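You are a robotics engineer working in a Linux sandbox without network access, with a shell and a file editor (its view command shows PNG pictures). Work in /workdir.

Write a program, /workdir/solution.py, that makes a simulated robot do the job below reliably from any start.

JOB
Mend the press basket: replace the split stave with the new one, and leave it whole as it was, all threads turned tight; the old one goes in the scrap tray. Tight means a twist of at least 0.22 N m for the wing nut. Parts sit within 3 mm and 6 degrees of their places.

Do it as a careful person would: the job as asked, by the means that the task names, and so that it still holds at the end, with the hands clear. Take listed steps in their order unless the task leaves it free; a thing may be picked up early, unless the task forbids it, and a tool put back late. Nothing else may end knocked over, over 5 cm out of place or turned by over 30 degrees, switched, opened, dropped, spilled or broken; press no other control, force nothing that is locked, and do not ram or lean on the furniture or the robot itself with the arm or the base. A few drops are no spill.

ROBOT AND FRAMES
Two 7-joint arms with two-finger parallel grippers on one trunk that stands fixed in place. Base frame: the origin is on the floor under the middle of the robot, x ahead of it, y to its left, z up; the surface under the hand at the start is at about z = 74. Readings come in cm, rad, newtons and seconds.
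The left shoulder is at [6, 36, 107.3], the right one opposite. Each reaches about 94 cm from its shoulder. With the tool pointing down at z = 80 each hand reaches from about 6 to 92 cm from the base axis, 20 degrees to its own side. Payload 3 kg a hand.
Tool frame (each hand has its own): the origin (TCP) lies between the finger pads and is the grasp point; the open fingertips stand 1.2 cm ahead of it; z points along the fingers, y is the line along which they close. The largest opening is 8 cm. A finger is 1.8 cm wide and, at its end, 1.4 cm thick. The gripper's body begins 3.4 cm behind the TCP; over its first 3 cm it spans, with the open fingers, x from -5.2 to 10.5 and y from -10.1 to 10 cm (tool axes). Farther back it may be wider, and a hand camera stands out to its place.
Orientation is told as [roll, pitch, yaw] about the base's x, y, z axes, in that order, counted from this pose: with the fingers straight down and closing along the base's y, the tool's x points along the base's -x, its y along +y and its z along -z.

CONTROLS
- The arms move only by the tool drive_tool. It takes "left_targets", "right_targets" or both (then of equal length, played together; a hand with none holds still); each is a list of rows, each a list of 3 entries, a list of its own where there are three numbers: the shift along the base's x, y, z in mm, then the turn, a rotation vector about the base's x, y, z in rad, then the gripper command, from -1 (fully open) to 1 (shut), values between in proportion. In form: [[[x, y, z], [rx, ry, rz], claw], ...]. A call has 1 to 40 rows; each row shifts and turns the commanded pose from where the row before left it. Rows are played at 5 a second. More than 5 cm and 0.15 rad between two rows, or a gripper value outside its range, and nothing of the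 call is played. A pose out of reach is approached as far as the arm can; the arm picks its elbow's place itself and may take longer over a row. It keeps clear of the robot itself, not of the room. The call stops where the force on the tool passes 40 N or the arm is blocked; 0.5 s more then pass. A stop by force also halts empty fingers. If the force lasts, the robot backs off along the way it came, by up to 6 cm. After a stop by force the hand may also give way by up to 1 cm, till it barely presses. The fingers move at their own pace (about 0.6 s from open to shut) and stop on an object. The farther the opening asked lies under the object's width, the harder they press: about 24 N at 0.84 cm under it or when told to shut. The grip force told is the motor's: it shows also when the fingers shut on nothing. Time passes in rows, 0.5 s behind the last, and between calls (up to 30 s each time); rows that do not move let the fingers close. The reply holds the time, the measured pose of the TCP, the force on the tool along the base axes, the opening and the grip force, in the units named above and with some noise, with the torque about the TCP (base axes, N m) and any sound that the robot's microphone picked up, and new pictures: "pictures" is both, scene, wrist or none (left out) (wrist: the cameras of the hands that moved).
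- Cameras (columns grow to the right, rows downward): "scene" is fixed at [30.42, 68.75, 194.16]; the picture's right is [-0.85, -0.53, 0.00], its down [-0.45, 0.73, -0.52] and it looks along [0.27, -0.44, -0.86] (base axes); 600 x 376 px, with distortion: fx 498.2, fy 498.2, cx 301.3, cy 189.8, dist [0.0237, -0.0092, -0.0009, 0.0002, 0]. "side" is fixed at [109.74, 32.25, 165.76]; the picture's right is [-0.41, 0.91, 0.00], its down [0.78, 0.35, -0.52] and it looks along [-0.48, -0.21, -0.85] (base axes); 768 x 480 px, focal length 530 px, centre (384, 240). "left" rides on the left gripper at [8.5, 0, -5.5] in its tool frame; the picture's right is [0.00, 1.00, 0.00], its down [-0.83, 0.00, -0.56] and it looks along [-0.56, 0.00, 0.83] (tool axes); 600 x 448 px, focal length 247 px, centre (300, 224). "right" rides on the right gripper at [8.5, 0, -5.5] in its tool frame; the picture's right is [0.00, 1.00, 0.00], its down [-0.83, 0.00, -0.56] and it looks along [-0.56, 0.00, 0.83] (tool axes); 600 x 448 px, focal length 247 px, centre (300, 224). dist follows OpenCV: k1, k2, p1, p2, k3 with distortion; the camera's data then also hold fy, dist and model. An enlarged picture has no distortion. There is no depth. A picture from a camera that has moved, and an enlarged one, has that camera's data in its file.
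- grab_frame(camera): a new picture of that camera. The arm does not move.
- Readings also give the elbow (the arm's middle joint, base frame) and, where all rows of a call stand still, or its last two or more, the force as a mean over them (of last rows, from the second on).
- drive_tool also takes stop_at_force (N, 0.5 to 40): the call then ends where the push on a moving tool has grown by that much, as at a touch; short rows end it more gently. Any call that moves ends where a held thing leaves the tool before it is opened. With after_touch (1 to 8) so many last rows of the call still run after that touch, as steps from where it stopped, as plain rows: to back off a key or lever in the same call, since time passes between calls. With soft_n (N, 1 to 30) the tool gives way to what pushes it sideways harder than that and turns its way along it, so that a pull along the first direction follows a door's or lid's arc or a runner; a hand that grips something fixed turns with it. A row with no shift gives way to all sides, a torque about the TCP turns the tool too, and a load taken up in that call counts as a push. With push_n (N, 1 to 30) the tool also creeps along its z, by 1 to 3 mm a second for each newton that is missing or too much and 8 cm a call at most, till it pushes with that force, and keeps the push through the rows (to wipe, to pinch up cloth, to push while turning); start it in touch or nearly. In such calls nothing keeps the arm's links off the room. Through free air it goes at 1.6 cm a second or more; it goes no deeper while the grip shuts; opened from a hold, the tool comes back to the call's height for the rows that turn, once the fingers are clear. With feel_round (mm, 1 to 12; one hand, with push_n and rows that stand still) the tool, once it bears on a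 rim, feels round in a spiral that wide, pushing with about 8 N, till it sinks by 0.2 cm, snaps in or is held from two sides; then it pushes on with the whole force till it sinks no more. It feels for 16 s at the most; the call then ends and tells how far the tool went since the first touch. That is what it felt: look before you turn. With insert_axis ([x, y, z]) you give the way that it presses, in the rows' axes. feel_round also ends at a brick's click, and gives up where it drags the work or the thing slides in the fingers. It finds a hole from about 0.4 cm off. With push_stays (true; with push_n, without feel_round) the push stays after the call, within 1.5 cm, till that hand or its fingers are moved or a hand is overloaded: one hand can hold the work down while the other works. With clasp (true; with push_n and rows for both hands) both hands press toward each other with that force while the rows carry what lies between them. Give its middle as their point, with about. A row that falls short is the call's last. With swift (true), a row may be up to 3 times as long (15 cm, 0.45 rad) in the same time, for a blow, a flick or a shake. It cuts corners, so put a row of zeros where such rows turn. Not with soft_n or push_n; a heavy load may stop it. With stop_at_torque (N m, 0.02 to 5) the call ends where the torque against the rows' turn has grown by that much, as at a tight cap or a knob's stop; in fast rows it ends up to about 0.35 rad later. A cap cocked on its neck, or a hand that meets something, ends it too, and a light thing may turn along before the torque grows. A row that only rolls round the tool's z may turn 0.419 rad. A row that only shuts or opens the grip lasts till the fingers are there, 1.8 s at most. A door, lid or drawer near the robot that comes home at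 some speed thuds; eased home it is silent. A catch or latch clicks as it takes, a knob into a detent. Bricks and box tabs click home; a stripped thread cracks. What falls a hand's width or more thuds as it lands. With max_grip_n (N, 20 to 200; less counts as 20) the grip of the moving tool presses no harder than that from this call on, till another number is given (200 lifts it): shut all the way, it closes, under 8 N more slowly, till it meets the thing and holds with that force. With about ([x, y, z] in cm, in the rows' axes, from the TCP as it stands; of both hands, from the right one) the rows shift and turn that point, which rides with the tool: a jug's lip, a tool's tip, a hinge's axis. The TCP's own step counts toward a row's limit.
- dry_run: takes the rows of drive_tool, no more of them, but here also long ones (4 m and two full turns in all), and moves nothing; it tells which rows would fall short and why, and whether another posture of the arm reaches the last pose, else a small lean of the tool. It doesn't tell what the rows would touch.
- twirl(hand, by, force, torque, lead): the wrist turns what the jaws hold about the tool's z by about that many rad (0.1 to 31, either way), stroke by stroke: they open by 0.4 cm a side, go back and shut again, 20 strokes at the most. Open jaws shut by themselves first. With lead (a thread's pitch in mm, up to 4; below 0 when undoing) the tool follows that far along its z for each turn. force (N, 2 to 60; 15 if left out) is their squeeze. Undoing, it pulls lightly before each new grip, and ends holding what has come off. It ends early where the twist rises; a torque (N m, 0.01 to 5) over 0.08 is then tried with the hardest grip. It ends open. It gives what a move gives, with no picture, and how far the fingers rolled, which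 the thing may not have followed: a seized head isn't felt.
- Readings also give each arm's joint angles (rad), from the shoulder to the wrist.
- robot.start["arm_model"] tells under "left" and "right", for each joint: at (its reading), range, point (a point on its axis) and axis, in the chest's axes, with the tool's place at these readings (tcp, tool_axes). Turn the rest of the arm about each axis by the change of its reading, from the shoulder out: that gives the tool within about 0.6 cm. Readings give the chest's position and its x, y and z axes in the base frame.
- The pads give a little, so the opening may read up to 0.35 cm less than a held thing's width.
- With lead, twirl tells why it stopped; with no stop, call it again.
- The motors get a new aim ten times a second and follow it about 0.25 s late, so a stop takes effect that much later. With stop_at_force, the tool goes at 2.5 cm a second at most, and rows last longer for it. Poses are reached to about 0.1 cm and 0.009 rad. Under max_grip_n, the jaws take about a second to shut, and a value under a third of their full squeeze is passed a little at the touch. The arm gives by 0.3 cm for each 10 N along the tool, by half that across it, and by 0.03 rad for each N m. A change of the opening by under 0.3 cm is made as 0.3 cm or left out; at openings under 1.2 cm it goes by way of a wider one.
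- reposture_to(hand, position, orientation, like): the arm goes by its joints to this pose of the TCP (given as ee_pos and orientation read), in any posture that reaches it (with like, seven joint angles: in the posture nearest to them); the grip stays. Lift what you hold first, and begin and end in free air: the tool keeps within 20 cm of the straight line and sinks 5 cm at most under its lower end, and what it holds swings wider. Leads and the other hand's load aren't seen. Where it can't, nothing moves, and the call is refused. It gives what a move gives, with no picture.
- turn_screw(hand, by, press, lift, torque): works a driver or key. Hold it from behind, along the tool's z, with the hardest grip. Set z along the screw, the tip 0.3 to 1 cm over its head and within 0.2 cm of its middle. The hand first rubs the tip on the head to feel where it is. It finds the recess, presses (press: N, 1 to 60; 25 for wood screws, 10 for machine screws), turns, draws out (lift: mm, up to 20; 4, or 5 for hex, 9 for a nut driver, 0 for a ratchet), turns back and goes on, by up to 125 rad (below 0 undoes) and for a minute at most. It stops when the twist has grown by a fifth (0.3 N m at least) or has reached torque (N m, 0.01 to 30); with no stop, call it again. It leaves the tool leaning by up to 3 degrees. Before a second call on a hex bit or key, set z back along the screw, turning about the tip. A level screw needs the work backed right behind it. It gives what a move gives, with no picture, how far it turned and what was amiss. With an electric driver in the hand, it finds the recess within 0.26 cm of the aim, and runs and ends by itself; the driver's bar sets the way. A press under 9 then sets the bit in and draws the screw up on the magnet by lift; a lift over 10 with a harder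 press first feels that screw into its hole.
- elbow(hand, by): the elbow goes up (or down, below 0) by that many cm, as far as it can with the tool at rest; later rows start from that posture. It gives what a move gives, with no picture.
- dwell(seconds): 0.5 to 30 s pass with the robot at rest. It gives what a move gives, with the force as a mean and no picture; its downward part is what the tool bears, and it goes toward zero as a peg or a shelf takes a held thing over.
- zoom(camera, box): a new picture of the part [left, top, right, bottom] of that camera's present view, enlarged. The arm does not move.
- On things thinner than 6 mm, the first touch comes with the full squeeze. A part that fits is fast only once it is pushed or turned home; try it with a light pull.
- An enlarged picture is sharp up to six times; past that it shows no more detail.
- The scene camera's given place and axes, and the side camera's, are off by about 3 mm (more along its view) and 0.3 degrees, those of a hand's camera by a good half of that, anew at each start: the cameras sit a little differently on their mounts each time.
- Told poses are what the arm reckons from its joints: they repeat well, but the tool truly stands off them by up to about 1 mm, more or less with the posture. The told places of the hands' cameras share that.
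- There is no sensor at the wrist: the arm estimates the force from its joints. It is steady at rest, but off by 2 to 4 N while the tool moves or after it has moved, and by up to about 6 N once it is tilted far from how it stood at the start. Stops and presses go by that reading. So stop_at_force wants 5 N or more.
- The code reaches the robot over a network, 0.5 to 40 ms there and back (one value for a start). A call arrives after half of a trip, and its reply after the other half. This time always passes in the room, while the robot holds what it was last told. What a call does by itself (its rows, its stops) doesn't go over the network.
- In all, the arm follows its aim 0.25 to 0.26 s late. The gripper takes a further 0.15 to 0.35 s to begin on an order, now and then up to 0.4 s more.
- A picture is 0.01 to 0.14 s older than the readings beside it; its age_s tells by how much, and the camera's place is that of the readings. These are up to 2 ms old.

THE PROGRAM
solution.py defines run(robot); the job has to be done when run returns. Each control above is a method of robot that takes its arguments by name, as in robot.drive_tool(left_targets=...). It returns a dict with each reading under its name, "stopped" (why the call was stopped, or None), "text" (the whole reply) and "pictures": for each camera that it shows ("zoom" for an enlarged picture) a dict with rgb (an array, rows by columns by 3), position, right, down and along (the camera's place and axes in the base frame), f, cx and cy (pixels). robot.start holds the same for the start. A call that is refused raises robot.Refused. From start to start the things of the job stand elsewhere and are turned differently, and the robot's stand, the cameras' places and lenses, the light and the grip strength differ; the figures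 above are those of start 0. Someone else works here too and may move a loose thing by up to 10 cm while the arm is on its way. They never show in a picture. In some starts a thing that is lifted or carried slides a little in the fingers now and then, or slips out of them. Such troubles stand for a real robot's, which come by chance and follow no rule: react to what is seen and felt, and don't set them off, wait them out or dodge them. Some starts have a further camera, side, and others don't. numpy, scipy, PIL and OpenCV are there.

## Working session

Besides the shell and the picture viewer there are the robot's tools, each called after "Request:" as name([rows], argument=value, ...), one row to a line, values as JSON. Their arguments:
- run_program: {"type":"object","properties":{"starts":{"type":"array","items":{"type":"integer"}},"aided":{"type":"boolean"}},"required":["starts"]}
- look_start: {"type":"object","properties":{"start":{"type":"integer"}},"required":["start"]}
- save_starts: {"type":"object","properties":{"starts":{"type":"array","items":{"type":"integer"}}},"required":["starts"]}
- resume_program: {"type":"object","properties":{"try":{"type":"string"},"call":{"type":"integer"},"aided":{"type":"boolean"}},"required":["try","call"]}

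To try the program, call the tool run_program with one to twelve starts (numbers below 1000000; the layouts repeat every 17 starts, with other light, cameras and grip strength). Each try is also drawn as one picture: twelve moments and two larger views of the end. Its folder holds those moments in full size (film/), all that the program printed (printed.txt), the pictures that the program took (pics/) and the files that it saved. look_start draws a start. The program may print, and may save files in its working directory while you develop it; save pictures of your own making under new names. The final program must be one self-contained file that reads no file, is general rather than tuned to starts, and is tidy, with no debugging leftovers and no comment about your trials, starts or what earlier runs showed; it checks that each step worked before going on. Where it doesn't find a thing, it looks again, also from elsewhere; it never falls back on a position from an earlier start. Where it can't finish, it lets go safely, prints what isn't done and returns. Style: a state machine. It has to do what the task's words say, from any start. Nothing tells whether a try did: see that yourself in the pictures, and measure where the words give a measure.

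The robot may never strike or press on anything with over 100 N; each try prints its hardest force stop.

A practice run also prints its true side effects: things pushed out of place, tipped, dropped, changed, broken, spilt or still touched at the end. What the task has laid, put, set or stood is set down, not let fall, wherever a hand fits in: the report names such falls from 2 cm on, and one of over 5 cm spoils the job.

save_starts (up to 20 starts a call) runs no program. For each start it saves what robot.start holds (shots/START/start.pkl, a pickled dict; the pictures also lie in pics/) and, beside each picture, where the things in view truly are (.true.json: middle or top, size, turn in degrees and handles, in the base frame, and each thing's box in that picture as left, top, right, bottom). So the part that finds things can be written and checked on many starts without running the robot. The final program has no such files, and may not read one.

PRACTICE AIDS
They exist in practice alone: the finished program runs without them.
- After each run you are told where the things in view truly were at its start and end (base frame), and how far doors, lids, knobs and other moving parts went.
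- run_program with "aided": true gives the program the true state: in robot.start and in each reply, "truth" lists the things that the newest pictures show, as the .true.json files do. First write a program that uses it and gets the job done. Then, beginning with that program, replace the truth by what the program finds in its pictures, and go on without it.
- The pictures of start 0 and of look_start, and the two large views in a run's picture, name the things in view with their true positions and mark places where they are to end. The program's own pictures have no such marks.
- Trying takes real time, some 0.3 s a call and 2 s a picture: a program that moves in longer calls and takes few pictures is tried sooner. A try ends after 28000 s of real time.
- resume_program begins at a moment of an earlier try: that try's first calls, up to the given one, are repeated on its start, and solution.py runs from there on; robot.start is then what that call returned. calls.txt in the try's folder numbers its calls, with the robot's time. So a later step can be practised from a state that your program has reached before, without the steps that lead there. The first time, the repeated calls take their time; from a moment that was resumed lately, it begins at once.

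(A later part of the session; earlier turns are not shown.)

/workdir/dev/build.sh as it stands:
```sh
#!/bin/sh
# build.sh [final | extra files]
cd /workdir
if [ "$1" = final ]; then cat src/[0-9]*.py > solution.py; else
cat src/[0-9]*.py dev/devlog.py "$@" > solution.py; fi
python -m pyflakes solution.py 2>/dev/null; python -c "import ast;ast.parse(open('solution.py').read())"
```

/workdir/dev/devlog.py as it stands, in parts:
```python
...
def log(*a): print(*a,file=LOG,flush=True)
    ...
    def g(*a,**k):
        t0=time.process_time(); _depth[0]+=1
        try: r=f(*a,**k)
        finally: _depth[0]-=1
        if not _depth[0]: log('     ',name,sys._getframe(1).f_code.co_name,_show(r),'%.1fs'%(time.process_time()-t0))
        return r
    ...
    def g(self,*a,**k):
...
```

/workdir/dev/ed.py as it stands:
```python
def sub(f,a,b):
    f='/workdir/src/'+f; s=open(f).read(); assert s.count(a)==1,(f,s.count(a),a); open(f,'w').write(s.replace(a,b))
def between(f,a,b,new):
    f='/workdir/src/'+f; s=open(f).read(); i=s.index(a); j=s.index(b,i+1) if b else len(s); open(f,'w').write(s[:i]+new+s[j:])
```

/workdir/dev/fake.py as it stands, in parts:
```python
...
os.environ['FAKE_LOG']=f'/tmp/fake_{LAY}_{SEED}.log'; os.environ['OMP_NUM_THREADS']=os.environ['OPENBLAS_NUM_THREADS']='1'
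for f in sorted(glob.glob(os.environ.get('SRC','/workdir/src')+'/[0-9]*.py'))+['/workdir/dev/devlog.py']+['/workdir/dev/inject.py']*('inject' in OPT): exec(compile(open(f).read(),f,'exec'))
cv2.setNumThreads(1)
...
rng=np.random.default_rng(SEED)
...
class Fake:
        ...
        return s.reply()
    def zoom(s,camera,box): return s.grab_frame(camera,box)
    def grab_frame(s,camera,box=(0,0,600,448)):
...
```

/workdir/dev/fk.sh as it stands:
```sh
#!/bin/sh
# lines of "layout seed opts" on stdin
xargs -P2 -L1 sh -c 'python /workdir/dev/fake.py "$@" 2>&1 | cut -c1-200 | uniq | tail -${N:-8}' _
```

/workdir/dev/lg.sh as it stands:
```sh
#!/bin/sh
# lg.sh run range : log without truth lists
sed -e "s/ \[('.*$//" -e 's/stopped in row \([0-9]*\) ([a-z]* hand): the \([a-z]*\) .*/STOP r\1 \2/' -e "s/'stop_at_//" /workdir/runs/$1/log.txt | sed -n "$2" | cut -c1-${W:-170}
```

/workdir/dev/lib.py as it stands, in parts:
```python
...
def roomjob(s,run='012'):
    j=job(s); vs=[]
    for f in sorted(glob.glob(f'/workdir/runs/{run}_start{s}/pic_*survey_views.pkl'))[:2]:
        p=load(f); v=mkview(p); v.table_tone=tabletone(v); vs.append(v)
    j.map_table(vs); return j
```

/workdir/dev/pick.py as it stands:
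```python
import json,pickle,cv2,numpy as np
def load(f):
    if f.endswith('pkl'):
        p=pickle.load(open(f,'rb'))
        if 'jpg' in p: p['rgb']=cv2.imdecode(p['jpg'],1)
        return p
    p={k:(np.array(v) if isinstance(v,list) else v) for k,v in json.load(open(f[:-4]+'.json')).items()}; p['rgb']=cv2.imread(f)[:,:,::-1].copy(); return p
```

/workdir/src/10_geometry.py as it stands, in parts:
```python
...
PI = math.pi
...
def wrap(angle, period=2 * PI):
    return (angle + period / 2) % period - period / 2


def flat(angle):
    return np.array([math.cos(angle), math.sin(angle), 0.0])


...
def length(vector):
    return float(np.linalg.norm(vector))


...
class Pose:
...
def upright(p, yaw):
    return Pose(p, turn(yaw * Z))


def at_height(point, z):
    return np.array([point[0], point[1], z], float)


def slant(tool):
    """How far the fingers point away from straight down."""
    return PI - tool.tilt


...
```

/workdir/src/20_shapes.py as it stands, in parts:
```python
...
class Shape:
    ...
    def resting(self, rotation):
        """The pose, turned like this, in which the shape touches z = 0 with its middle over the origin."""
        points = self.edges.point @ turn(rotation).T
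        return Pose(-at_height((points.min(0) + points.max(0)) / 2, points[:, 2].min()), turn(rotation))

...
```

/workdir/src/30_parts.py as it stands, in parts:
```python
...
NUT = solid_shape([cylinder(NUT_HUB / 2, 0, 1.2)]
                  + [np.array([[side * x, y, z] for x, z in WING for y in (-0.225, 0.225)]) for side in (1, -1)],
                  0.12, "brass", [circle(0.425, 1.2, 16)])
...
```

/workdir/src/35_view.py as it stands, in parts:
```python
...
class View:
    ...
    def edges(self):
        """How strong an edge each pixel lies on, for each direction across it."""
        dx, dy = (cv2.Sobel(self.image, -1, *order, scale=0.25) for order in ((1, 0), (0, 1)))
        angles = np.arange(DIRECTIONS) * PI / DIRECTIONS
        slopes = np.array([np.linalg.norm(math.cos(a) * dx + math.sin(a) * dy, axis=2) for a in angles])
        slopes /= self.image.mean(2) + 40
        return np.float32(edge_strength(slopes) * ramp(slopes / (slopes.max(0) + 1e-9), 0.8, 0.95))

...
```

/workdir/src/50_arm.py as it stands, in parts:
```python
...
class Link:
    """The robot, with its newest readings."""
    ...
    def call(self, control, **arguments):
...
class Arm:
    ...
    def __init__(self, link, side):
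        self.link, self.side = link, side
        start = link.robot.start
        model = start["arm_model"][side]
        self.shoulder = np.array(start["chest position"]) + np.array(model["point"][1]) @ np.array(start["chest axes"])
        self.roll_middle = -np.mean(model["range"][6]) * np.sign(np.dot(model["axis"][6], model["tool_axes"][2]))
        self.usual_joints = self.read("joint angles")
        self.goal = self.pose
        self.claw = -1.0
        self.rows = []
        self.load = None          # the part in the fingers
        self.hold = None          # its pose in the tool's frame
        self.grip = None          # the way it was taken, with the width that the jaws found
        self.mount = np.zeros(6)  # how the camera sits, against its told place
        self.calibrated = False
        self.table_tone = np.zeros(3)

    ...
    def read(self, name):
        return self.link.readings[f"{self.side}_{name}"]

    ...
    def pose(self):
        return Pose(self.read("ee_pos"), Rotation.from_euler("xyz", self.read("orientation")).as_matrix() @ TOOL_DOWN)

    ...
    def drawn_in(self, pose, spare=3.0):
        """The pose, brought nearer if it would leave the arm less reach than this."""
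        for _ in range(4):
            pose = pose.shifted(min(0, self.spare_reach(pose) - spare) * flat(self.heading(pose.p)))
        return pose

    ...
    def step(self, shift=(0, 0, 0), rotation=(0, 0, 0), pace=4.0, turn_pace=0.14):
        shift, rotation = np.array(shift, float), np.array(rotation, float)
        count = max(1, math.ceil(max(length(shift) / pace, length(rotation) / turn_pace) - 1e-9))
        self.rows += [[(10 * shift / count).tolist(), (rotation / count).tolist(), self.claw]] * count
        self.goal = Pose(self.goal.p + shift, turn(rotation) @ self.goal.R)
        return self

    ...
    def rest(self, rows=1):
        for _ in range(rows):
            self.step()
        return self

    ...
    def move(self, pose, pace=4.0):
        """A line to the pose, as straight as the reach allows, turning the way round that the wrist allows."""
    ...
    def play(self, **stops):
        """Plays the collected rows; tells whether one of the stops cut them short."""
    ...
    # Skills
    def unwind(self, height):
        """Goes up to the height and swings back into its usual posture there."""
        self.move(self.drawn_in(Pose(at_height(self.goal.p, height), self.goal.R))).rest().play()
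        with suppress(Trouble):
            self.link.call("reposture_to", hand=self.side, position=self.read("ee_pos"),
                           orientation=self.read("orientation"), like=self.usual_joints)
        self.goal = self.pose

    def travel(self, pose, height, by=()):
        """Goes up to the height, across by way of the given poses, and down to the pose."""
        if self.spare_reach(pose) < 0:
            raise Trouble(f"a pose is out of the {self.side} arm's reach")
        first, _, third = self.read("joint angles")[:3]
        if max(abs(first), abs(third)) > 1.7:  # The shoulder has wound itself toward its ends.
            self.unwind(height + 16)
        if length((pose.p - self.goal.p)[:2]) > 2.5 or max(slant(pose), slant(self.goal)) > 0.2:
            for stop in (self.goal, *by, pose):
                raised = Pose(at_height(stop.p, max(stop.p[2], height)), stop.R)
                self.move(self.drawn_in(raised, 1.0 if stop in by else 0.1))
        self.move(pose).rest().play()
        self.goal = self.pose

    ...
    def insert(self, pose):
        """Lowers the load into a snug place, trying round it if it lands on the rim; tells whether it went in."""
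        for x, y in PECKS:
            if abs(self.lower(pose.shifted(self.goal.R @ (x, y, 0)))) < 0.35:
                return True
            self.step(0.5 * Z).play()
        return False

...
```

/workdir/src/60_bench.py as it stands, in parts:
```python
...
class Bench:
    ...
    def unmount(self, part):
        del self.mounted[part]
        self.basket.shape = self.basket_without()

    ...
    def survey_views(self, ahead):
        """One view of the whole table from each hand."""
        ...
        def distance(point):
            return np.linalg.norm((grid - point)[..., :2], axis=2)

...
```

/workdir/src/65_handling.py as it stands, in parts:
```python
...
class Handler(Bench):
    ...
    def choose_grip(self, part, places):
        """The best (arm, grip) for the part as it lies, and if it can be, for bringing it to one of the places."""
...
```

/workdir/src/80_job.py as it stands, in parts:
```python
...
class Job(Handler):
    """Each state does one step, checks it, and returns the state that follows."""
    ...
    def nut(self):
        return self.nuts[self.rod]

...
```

```bash
cd /workdir; for s in 33 22; do W=200 dev/lg.sh 014_start$s '19,200p' | grep -v "fit_shape sight\|look"; done; for s in 29 18; do grep "feel_level\|free fit\|^\[" runs/014_start$s/log.txt; done
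```

```text
      fit_shape calibrate [71.57, 4.84, 73.56] yaw 101.0 tilt 0.0 sup 0.88 n 3754 [0.0233, -0.2732, -0.2011, 0.002, -0.0002, 0.0005] 0.2s
#12 l t 21.5 [66.01, 3.66, 88.19] [-0.003, 0.0, -1.384] F [1.3, -1.9, -0.5] T -0.05 w 0.0 q [0.2, 0.7, 0.4, -0.7]   
#13 l t 24.4 [65.93, 3.61, 86.71] [0.002, -0.004, -1.377] F [0.0, -2.2, 1.3] T 0.01 w 0.0 q [0.2, 0.7, 0.3, -0.7] {force': 7} STOP r12 force
#14 l t 25.9 [65.93, 3.65, 89.71] [0.002, 0.002, -1.377] F [0.9, -0.2, -0.6] T 0.05 w 8.0 q [0.2, 0.6, 0.4, -0.7]   
      -> feel_level 74.11  0.0s
#15 l t 28.2 [71.61, 4.99, 95.16] [0.0, 0.002, -0.44] F [0.2, -0.9, 0.2] T 0.1 w 8.0 q [0.3, 0.7, 0.2, 0.1]   
      fit_shape run [71.5, 4.84, 74.12] yaw 101.0 tilt 0.0 sup 0.89 n 1220  0.0s
free fit [71.5, 4.84, 74.12] yaw 101.0 tilt 0.0 sup 0.89 n 1220 
#17 l t 31.9 [65.74, 3.65, 88.62] [0.003, 0.0, -1.386] F [1.8, 0.1, 0.6] T 0.18 w 0.0 q [0.2, 0.6, 0.3, -0.7]   
#18 l t 35.1 [65.77, 3.84, 86.69] [0.003, 0.0, -1.386] F [-0.3, -1.4, 2.1] T 0.03 w 0.0 q [0.2, 0.7, 0.3, -0.7] {force': 7} STOP r13 force
#19 l t 36.8 [65.8, 3.76, 89.69] [-0.001, 0.002, -1.377] F [0.4, -0.2, -0.3] T 0.05 w 7.96 q [0.2, 0.6, 0.3, -0.7]   
      -> feel_level 74.09  0.0s
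again 74.09000000000005
#20 l t 41.6 [27.48, 58.12, 111.97] [-0.005, 0.0, 0.81] F [1.4, -0.7, 0.4] T 0.27 w 7.96 q [-0.6, -0.8, -0.1, 0.1]   
== calibrate
#21 r t 46.5 [71.4, 4.88, 95.15] [-0.003, 0.005, 0.557] F [-0.7, -0.2, -1.4] T 0.07 w 8.0 q [0.5, 0.9, 0.2, 0.1]   
#23 r t 48.3 [71.45, 4.86, 95.11] [0.007, 0.0, 1.857] F [-2.0, 1.4, -2.3] T -0.01 w 8.0 q [0.3, 0.9, 0.4, -1.2]   
#25 r t 50.5 [71.49, 4.85, 95.15] [-0.005, -0.002, -0.442] F [-0.1, 2.3, 0.5] T 0.14 w 8.0 q [0.6, 0.9, 0.0, 1.0]   
      fit_shape calibrate [71.48, 4.83, 74.29] yaw 100.8 tilt 0.0 sup 0.87 n 3610 [-0.0001, 0.1073, 0.0389, -0.0014, 0.0006, 0.0001] 0.2s
#27 r t 53.0 [71.54, 4.74, 95.14] [0.0, -0.005, 0.561] F [-1.2, 1.7, 0.4] T 0.08 w 8.0 q [0.5, 0.9, 0.2, 0.1]   
      fit_shape run [71.49, 4.86, 74.12] yaw 100.8 tilt 0.0 sup 0.90 n 1248  0.1s
free fit [71.49, 4.86, 74.12] yaw 100.8 tilt 0.0 sup 0.90 n 1248 
#29 r t 57.0 [65.79, 3.77, 88.76] [0.004, 0.0, 1.756] F [0.2, 2.0, -0.2] T 0.13 w 0.0 q [0.3, 0.8, 0.4, -1.0]   
#30 r t 60.4 [65.83, 3.75, 86.67] [0.004, 0.0, 1.756] F [1.0, 1.9, 1.5] T 0.19 w 0.0 q [0.3, 0.8, 0.4, -1.0] {force': 7} STOP r14 force
#31 r t 61.9 [65.76, 3.79, 89.65] [0.005, 0.0, 1.759] F [0.2, 1.2, -1.5] T 0.05 w 8.0 q [0.3, 0.8, 0.4, -1.0]   
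      -> feel_level 74.07  0.0s
again 74.07000000000008
[0.3, 0.752, 0.372, 1.463, -0.3, 0.988, -1.012] [31.09, -25.1, 125.11]
[-0.23, 1.342, 1.398, 1.386, -1.312, 1.449, -0.639] [38.1, -35.2, 113.1]
#32 r t 65.8 [65.76, 3.73, 110.11] [0.004, 0.002, 1.759] F [-0.9, 0.1, -0.2] T 0.07 w 8.0 q [-0.1, 1.1, 1.6, -0.7]   
#33 r t 67.3 [65.78, 3.76, 110.14] [0.002, 0.002, 1.759] F [-0.7, 0.1, -1.2] T 0.05 w 8.0 q [-0.0, 0.8, 1.1, -0.9] {'hand': 'right', 'position': [65.76, 3.73, 110.11], 'orientation': [0.004, 0.002, 1.
[-0.047, 0.822, 1.087, 1.155, -0.707, 1.538, -0.862] [32.12, -29.9, 126.0]
#34 l t 68.2 [27.63, 58.25, 112.2] [-0.003, 0.0, 0.798] F [0.2, -0.1, 0.0] T 0.19 w 7.96 q [-0.6, -0.8, -0.1, 0.1]   
[-0.635, -0.81, -0.134, 2.642, -0.098, 1.306, 0.096] [-8.51, 26.7, 135.01]
#35 r t 72.9 [27.54, -58.24, 112.03] [0.002, 0.002, -0.803] F [-0.9, 1.7, -1.1] T -0.01 w 8.0 q [-2.6, 1.4, 2.3, 0.9]   
[-2.63, 1.412, 2.332, 2.555, -0.827, 1.817, 0.888] [-17.51, -56.1, 117.92]
      fit_shape calibrate [72.29, 3.47, 73.87] yaw -120.8 tilt 0.0 sup 0.89 n 3751 [0.0248, -0.1544, -0.0648, 0.0008, -0.0012, -0.0009] 0.2s
#12 l t 22.3 [67.29, 6.42, 88.47] [-0.003, 0.0, -2.108] F [-0.1, 1.4, -1.9] T 0.03 w 0.0 q [0.0, 0.7, 0.5, -1.4]   
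#13 l t 25.3 [67.35, 6.42, 86.61] [-0.003, 0.0, -2.107] F [1.9, 1.0, -0.1] T -0.01 w 0.0 q [0.0, 0.7, 0.5, -1.4] {force': 7} STOP r12 force
#14 l t 26.8 [67.37, 6.41, 89.61] [-0.003, 0.001, -2.108] F [0.6, 0.6, -0.8] T 0.04 w 7.96 q [0.0, 0.7, 0.5, -1.4]   
      -> feel_level 74.01  0.0s
#15 l t 30.3 [72.26, 3.42, 94.9] [-0.002, 0.003, -0.459] F [2.0, -0.4, -0.9] T 0.05 w 7.96 q [0.3, 0.7, 0.2, 0.1]   
      fit_shape run [72.29, 3.5, 74.0] yaw -120.9 tilt 0.0 sup 0.89 n 1259  0.0s
free fit [72.29, 3.5, 74.0] yaw -120.9 tilt 0.0 sup 0.89 n 1259 
#17 l t 35.4 [67.3, 6.44, 88.56] [0.005, 0.002, -2.11] F [1.4, 1.4, -1.0] T 0.01 w 0.0 q [0.0, 0.7, 0.5, -1.4]   
#18 l t 38.5 [67.34, 6.46, 86.6] [0.0, -0.002, -2.11] F [0.5, 1.2, -1.2] T 0.18 w 0.0 q [0.0, 0.7, 0.5, -1.4] {force': 7} STOP r13 force
#19 l t 40.0 [67.33, 6.43, 89.59] [0.002, -0.004, -2.109] F [-0.3, 0.5, -2.4] T 0.01 w 8.0 q [0.0, 0.7, 0.5, -1.4]   
      -> feel_level 74.0  0.0s
again 74.00000000000003
#20 l t 45.7 [27.45, 58.17, 111.92] [-0.004, -0.003, 0.807] F [1.5, 0.5, 0.2] T 0.03 w 8.0 q [-0.9, -0.8, 0.1, -0.0]   
== calibrate
#21 r t 50.4 [72.38, 3.47, 95.04] [0.001, 0.002, 0.539] F [0.7, 0.6, -0.7] T -0.07 w 8.0 q [0.4, 0.9, 0.2, 0.1]   
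#23 r t 52.3 [72.34, 3.44, 95.04] [0.002, 0.002, 1.833] F [0.9, 0.3, -0.3] T 0.0 w 8.0 q [0.3, 0.9, 0.4, -1.2]   
#25 r t 54.4 [72.39, 3.49, 95.11] [-0.004, 0.0, -0.466] F [1.6, 0.4, -0.6] T -0.17 w 8.0 q [0.5, 0.9, 0.1, 1.0]   
      fit_shape calibrate [72.21, 3.28, 74.16] yaw -121.1 tilt 0.0 sup 0.84 n 3696 [-0.1087, 0.1171, 0.1175, -0.0047, -0.0003, 0.0003] 0.2s
#27 r t 56.9 [72.19, 3.27, 95.1] [-0.005, -0.002, 0.532] F [1.2, 1.1, 0.1] T -0.11 w 8.0 q [0.4, 0.9, 0.2, 0.1]   
      fit_shape run [72.21, 3.27, 74.02] yaw -121.1 tilt 0.0 sup 0.85 n 1224  0.0s
free fit [72.21, 3.27, 74.02] yaw -121.1 tilt 0.0 sup 0.85 n 1224 
#29 r t 59.6 [67.17, 6.28, 88.6] [-0.002, -0.002, 1.033] F [1.1, 0.5, -0.2] T -0.11 w 0.0 q [0.4, 0.8, 0.3, -0.3]   
#30 r t 62.7 [67.26, 6.36, 86.72] [0.004, 0.002, 1.026] F [0.6, -0.4, 2.0] T -0.06 w 0.0 q [0.4, 0.9, 0.3, -0.3] {force': 7} STOP r12 force
#31 r t 64.2 [67.25, 6.35, 89.73] [0.002, 0.0, 1.026] F [0.4, 0.1, -0.5] T -0.06 w 8.0 q [0.4, 0.8, 0.3, -0.3]   
      -> feel_level 74.12  0.0s
again 74.12000000000006
[0.401, 0.831, 0.29, 1.3, -0.244, 1.045, -0.302] [31.49, -22.69, 122.81]
[-0.126, 1.421, 1.457, 1.227, -1.391, 1.517, 0.061] [38.19, -31.8, 111.09]
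#32 r t 68.3 [66.35, 5.85, 110.01] [0.002, 0.0, 1.028] F [0.8, 1.5, 0.5] T -0.09 w 8.0 q [-0.0, 1.2, 1.6, -0.0]   
#33 r t 71.6 [66.35, 5.88, 109.97] [0.004, -0.002, 1.032] F [1.1, 1.7, 0.4] T -0.04 w 8.0 q [0.6, 0.6, 0.0, -0.4] {'hand': 'right', 'position': [66.35, 5.85, 110.01], 'orientation': [0.002, 0.0, 1.028
[0.604, 0.639, 0.002, 1.07, 0.002, 1.433, -0.426] [26.89, -21.49, 127.81]
#34 l t 72.5 [27.7, 58.2, 111.95] [0.0, 0.0, 0.799] F [0.5, 1.0, -2.2] T 0.0 w 8.0 q [-0.9, -0.8, 0.1, -0.0]   
[-0.88, -0.803, 0.068, 2.648, 0.051, 1.295, -0.047] [-4.42, 22.51, 135.2]
#35 r t 77.0 [27.54, -58.21, 112.05] [-0.002, 0.002, -0.808] F [0.1, 1.2, -1.0] T 0.03 w 8.0 q [-0.2, -0.9, -0.5, 0.4]   
[-0.202, -0.911, -0.468, 2.63, -0.372, 1.382, 0.379] [-14.8, -35.5, 132.5]
      -> feel_level 74.07  0.0s
free fit [49.2, 14.16, 74.06] yaw 94.6 tilt 0.0 sup 0.83 n 1273 
      -> feel_level 74.05  0.0s
free fit [49.28, 14.0, 74.06] yaw 94.4 tilt 0.0 sup 0.88 n 1227 
      -> feel_level 74.02  0.0s
[0.634, 0.457, 0.305, 1.941, -0.188, 0.77, -0.604] [21.5, -21.6, 132.2]
[-0.15, 1.068, 1.309, 1.861, -1.131, 1.206, -0.089] [35.6, -32.4, 120.7]
[-0.077, 0.436, 1.176, 1.71, -0.414, 1.279, -0.463] [22.81, -29.69, 134.6]
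[-0.677, -0.808, -0.101, 2.646, -0.075, 1.3, 0.075] [-7.9, 25.88, 135.11]
[-1.052, -0.819, 0.202, 2.644, 0.154, 1.312, -0.148] [-1.18, -19.89, 134.8]
      -> feel_level 74.02  0.0s
free fit [43.75, 2.56, 74.03] yaw 115.5 tilt 0.0 sup 0.81 n 1238 
      -> feel_level 74.04  0.0s
free fit [43.69, 2.77, 74.04] yaw 115.7 tilt 0.0 sup 0.89 n 1243 
      -> feel_level 74.07  0.0s
[0.374, 0.127, 0.459, 2.44, -0.099, 0.592, -1.107] [15.31, -28.5, 137.69]
[-0.611, 0.927, 1.47, 2.346, -1.131, 1.073, -0.431] [31.8, -44.1, 125.61]
[1.22, -0.216, -0.358, 2.22, -0.079, 1.131, -1.119] [8.99, -36.3, 139.8]
[-0.483, -0.834, -0.255, 2.646, -0.194, 1.314, 0.192] [-10.99, 29.5, 134.41]
[-0.079, -0.955, -0.55, 2.616, -0.447, 1.424, 0.457] [-15.99, -38.6, 131.31]
```

```bash
cd /workdir && cat > /tmp/e3.py <<'EOF'
import sys; sys.path.insert(0,'/workdir/dev')
from ed import *
sub('50_arm.py','''        self.usual_joints = self.read("joint angles")
''','''        self.home = {"position": self.read("ee_pos"), "orientation": self.read("orientation"), "like": self.read("joint angles")}
''')
between('50_arm.py','    def unwind(','    def travel(','''    def unwind(self, height):
        """Goes up to the height and swings by its joints back into the posture that it began in."""
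        self.move(self.drawn_in(Pose(at_height(self.goal.p, height), self.goal.R))).rest().play()
        with suppress(Trouble):
            self.link.call("reposture_to", hand=self.side, **self.home)
        self.goal = self.pose

''')
sub('50_arm.py','''        first, _, third = self.read("joint angles")[:3]
        if max(abs(first), abs(third)) > 1.7:  # The shoulder has wound itself toward its ends.
            self.unwind(height + 16)
''','''        first, _, third = self.read("joint angles")[:3]
        if max(abs(first), abs(third)) > 1.5:  # The shoulder is winding itself toward its ends.
            self.unwind(height + 14)
''')
EOF
python3 /tmp/e3.py
cat > dev/inject.py <<'EOF'


# ---- development only: lets go of parts on purpose in mid-carry, to practise the recovery
_LAY={0:(70,13),1:(44,3),2:(65,11),3:(68,12),4:(79,18),5:(72,3),6:(74,-4),7:(62,10),8:(71,18),9:(66,5),10:(70,1),11:(60,6),12:(49,14),13:(59,-1),14:(70,7),15:(55,8),16:(71,5)}
_PLAN={0:'o0^ old^ b1',1:'ho^ new^ b0',2:'o1^ old new^',3:'ho^ old^ hbv',4:'o0^ newv b0v',5:'old new b1',6:'o1^ ho^ new^',7:'old^ hb b0v',8:'o0 ho old^',9:'o0^ newv hbv',
       10:'o1^ old^ b1',11:'ho^ new^ b1v',12:'o0 old new',13:'o0^ ho^ new',14:'o1 old^ b0',15:'o0^ new^ b1v',16:'old new b1'}
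_attempt=Job.attempt
def _att(self,step,*a):
    Link.job=self; self.doing=step.__name__; return _attempt(self,step,*a)
Job.attempt=_att
_plain=Link.call
def _inject(self,control,**k):
    j=Link.job; arm=j.arm; key=arm and arm.side+'_targets'
    if control=='drive_tool' and arm and arm.load and list(k)==[key]:
        if not hasattr(j,'plan'):
            lay=min(_LAY,key=lambda l:length(j.basket.pose.p[:2]-_LAY[l])); j.plan=_PLAN[lay].split(); j.rng=np.random.default_rng(int(j.basket.pose.p[0]*1e4)); log('PLAN',lay,j.plan)
        tag={'park_nut':'o%d'%j.rod,'perch_nut':'b%d'%j.rod,'park_hoop':'ho','seat_hoop':'hb','scrap_stave':'old','set_new_stave':'new'}.get(j.doing,'?')
        rows=k[key]; way=np.cumsum([length(r[0][:2])/10 for r in rows]); i=None
        if tag in j.plan and way[-1]>8: i=int(np.searchsorted(way,j.rng.uniform(.05,.7)*way[-1]))
        elif tag+'^' in j.plan: tag+='^'; i=int(j.rng.integers(0,2))
        elif tag+'v' in j.plan and sys._getframe(2).f_code.co_name=='lower' and length((arm.pose.p-j.basket.pose.p)[:2])<10: tag+='v'; i=0
        if i is not None:
            j.plan.remove(tag); claw=1-(arm.width+1.5)/4
            new=rows[:i]+[[a,b,claw] for a,b,c in rows[i:i+2]]+[[[0,0,0],[0,0,0],claw]]*3+[[[0,0,20],[0,0,0],claw]]*2+[[[0,0,0],[0,0,0],1.0]]
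            log('INJECT',tag,i,len(rows))
            r=dict(_plain(self,control,**{key:new[-40:]})); r['stopped']='stopped: the held thing left the tool'; return r
    return _plain(self,control,**k)
Link.call=_inject
EOF
sed -i 's/^    def zoom(s,camera,box)/    def reposture_to(s,hand,position,orientation,like):\n        H=s.h[hand]; H.cmd=H.pose=Pose(position,Rotation.from_euler("xyz",orientation).as_matrix()@TOOL_DOWN); return s.reply()\n&/' dev/fake.py
dev/build.sh dev/inject.py && printf "3 1 inject=1\n4 2 inject=1\n6 1 inject=1\n9 1 inject=1\n1 3 slip=nut0:2:x,old:1:y,new:1:hug\n13 3 slip=nut1:1:z,new:1:x\n" | N=12 dev/fk.sh | grep -v "CONTACT fingers on \(hoop\|table\)"
```

```text
park_hoop: the hoop slipped out of the fingers
scrap_stave: the split stave slipped out of the fingers
seat_hoop: the hoop slipped out of the fingers
RESULT 3 1 {'inject': '1'} OK sim 680 real 64
LET FALL nut1 13.6
park_nut: the wing nut slipped out of the fingers
park_nut: no hand could get at the wing nut
Not done: the split stave is not in the scrap tray; the new stave is not in the basket; not both wing nuts are tight
RESULT 4 2 {'inject': '1'} FAIL [False, False, True, False, np.False_] sim 287 real 108
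LET FALL nut1 14.8
park_nut: the wing nut slipped out of the fingers
park_nut: no hand could get at the wing nut
Not done: the split stave is not in the scrap tray; the new stave is not in the basket; not both wing nuts are tight
RESULT 6 1 {'inject': '1'} FAIL [False, False, True, False, np.False_] sim 399 real 113
LET FALL nut1 14.8
park_nut: the wing nut slipped out of the fingers
park_nut: no hand could get at the wing nut
Not done: the split stave is not in the scrap tray; the new stave is not in the basket; not both wing nuts are tight
RESULT 9 1 {'inject': '1'} FAIL [False, False, True, False, np.False_] sim 280 real 132
set_new_stave: the new stave slipped out of the fingers
CONTACT fingers on pan 362
set_new_stave: no hand could get at the new stave
perch_nut: the wing nut slipped out of the fingers
BUMP hand on card 626 [64.39, 21.72, 77.9] 0.3
perch_nut: no hand could get at the wing nut
BUMP hand on card 652 [61.63, 31.63, 77.74] 0.4
RESULT 1 3 {'slip': 'nut0:2:x,old:1:y,new:1:hug'} OK sim 842 real 108
park_nut: the wing nut slipped out of the fingers
park_nut: no hand could get at the wing nut
set_new_stave: the new stave slipped out of the fingers
RESULT 13 3 {'slip': 'nut1:1:z,new:1:x'} OK sim 785 real 73
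```

```bash
cd /workdir && cat > dev/gutter.py <<'EOF'
from lib import *
rng=np.random.default_rng(0)
res=Counter()
for s in map(int,sys.argv[1].split(',')):
    j=roomjob(s); nut=j.nuts[0]; j.unmount(nut); j.drag_clear=lambda p:None
    out=[]
    for t in range(14):
        kind=('up','side')[t%2]; rest=NUT.resting((0*X,PI/2*X)[t%2])
        while True:
            a=(rng.choice([0,PI])+rng.normal(0,.45))
            P=upright(rng.uniform(7.8,9.4)*flat(a)+Z*1.02,rng.uniform(0,7))*rest
            if j.basket.shape.distance(P(NUT.edges.point)).min()>0: break
        nut.pose=j.basket.pose*P; t0=time.time()
        try: arm,g=j.choose_grip(nut,[]); ok='%s w%.1f s%.2f'%(arm.side[0],g.width,slant(nut.pose*g.tool))
        except Trouble: ok='--'
        res[kind,ok!='--']+=1
        out.append('%s b%d %s'%(kind,math.degrees(wrap(a+j.basket.pose.yaw)),ok))
    print(s,out)
print(res)
EOF
cd dev && time python gutter.py 0,3,7,9
```

```text
Traceback (most recent call last):
  File "/workdir/dev/gutter.py", line 5, in <module>
    j=roomjob(s); nut=j.nuts[0]; j.unmount(nut); j.drag_clear=lambda p:None
  File "/workdir/dev/lib.py", line 31, in roomjob
    j.map_table(vs); return j
    ~~~~~~~~~~~^^^^
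  File "/workdir/src/60_bench.py", line 280, in map_table
    bare = cv2.blur(colour_from_above(views, grid, "table", np.max), (3, 3)) > 0.55
                    ~~~~~~~~~~~~~~~~~^^^^^^^^^^^^^^^^^^^^^^^^^^^^^^
  File "/workdir/src/35_view.py", line 112, in colour_from_above
    values, shown = map(np.array, zip(*(view.spread(view.colour(colour), grid) for view in views)))
    ^^^^^^^^^^^^^
ValueError: not enough values to unpack (expected 2, got 0)

real	0m0.864s
user	0m0.899s
sys	0m0.129s
```

```bash
cd /workdir && ls runs | tr '\n' ' '; cat >> dev/lib.py <<'EOF'
def anyroom(s):
    for d in sorted(glob.glob('/workdir/runs/01[2-9]_start*'),reverse=True):
        r,n=os.path.basename(d).split('_start')
        if int(n)%17==s%17 and len(glob.glob(d+'/pic_*survey_views.pkl'))>=2: return roomjob(int(n),r)
EOF
cd dev && sed -i 's/roomjob(s)/anyroom(s)/' gutter.py && time python gutter.py 0,3,7,9
```

```text
002_start7 003_start7 004_start7 005_start7 006_start0 006_start1 006_start2 006_start3 007_start7 008_start0 008_start1 008_start2 008_start3 008_start4 008_start5 008_start6 008_start7 008_start8 009_start0 009_start1 009_start2 009_start3 009_start5 010_start0 010_start1 010_start2 010_start3 011_start2 012_start10 012_start11 012_start12 012_start13 012_start14 012_start15 012_start4 012_start5 012_start6 012_start7 012_start8 012_start9 013_start17 013_start18 013_start19 013_start20 013_start21 013_start22 013_start23 013_start29 013_start30 013_start31 013_start32 013_start33 014_start18 014_start22 014_start29 014_start33 0 ['up b58 --', 'side b-69 --', 'up b-124 --', 'side b-87 --', 'up b38 --', 'side b144 --', 'up b-48 --', 'side b46 --', 'up b-137 --', 'side b100 --', 'up b-80 --', 'side b-98 --', 'up b42 --', 'side b-72 --']
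3 ['up b-74 --', 'side b-53 --', 'up b109 --', 'side b-74 --', 'up b66 --', 'side b68 --', 'up b116 --', 'side b38 --', 'up b55 --', 'side b-149 --', 'up b159 l w4.2 s0.79', 'side b101 --', 'up b-81 --', 'side b105 --']
7 ['up b69 --', 'side b104 --', 'up b52 --', 'side b135 --', 'up b67 --', 'side b109 --', 'up b-70 --', 'side b-143 --', 'up b-134 l w1.8 s0.79', 'side b105 --', 'up b108 --', 'side b-130 --', 'up b-117 --', 'side b-78 --']
9 ['up b-40 r w4.2 s0.79', 'side b-47 --', 'up b125 --', 'side b54 --', 'up b-107 --', 'side b-57 --', 'up b-105 --', 'side b-33 --', 'up b-31 --', 'side b-125 --', 'up b58 --', 'side b-58 --', 'up b105 --', 'side b60 --']
Counter({('side', False): 28, ('up', False): 25, ('up', True): 3})
real	1m13.261s
user	1m12.839s
sys	0m0.198s
```

```bash
cd /workdir && python3 - <<'EOF'
s=open('dev/inject.py').read()
i=s.index('_PLAN='); j=s.index('_attempt=')
s=s[:i]+"""_PLAN={0:'old new^ b1',1:'o0 old b0',2:'o1 old new^',3:'ho^ old b0',4:'o0 new b0',5:'old new b1',6:'o1 old^ new',7:'old hb b0^',8:'o0 ho old',9:'o0 new^ b1',
       10:'o1 old b1',11:'ho new b1',12:'o0 old new',13:'o0 ho new',14:'o1 old b0',15:'o0 old b1',16:'old new b1'}
"""+s[j:]
s=s.replace("if tag in j.plan and way[-1]>8: i=int(np.searchsorted(way,j.rng.uniform(.05,.7)*way[-1]))","""far=[n for n,p in enumerate(arm.pose.p+np.cumsum([r[0] for r in rows],0)/10) if length((p-j.basket.pose.p)[:2])>12.5 and way[n]<way[-1]-1]
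        if tag in j.plan and way[-1]>8 and far: i=min(int(j.rng.choice(far[:10]))+1,len(rows)-1)""")
open('dev/inject.py','w').write(s)
EOF
dev/build.sh dev/inject.py && printf "4 2 inject=1\n9 1 inject=1\n" | N=12 dev/fk.sh | grep -v "CONTACT fingers on \(hoop\|table\)"; rm -rf old/src_v4; cp -r src old/src_v4
```

```text
LET FALL nut1 14.8
park_nut: the wing nut slipped out of the fingers
LET FALL new 7.7
set_new_stave: the new stave slipped out of the fingers
LET FALL nut1 8.0
perch_nut: the wing nut slipped out of the fingers
RESULT 4 2 {'inject': '1'} OK sim 647 real 48
LET FALL nut1 14.8
park_nut: the wing nut slipped out of the fingers
set_new_stave: the new stave slipped out of the fingers
LET FALL nut0 14.8
perch_nut: the wing nut slipped out of the fingers
RESULT 9 1 {'inject': '1'} OK sim 669 real 59
```

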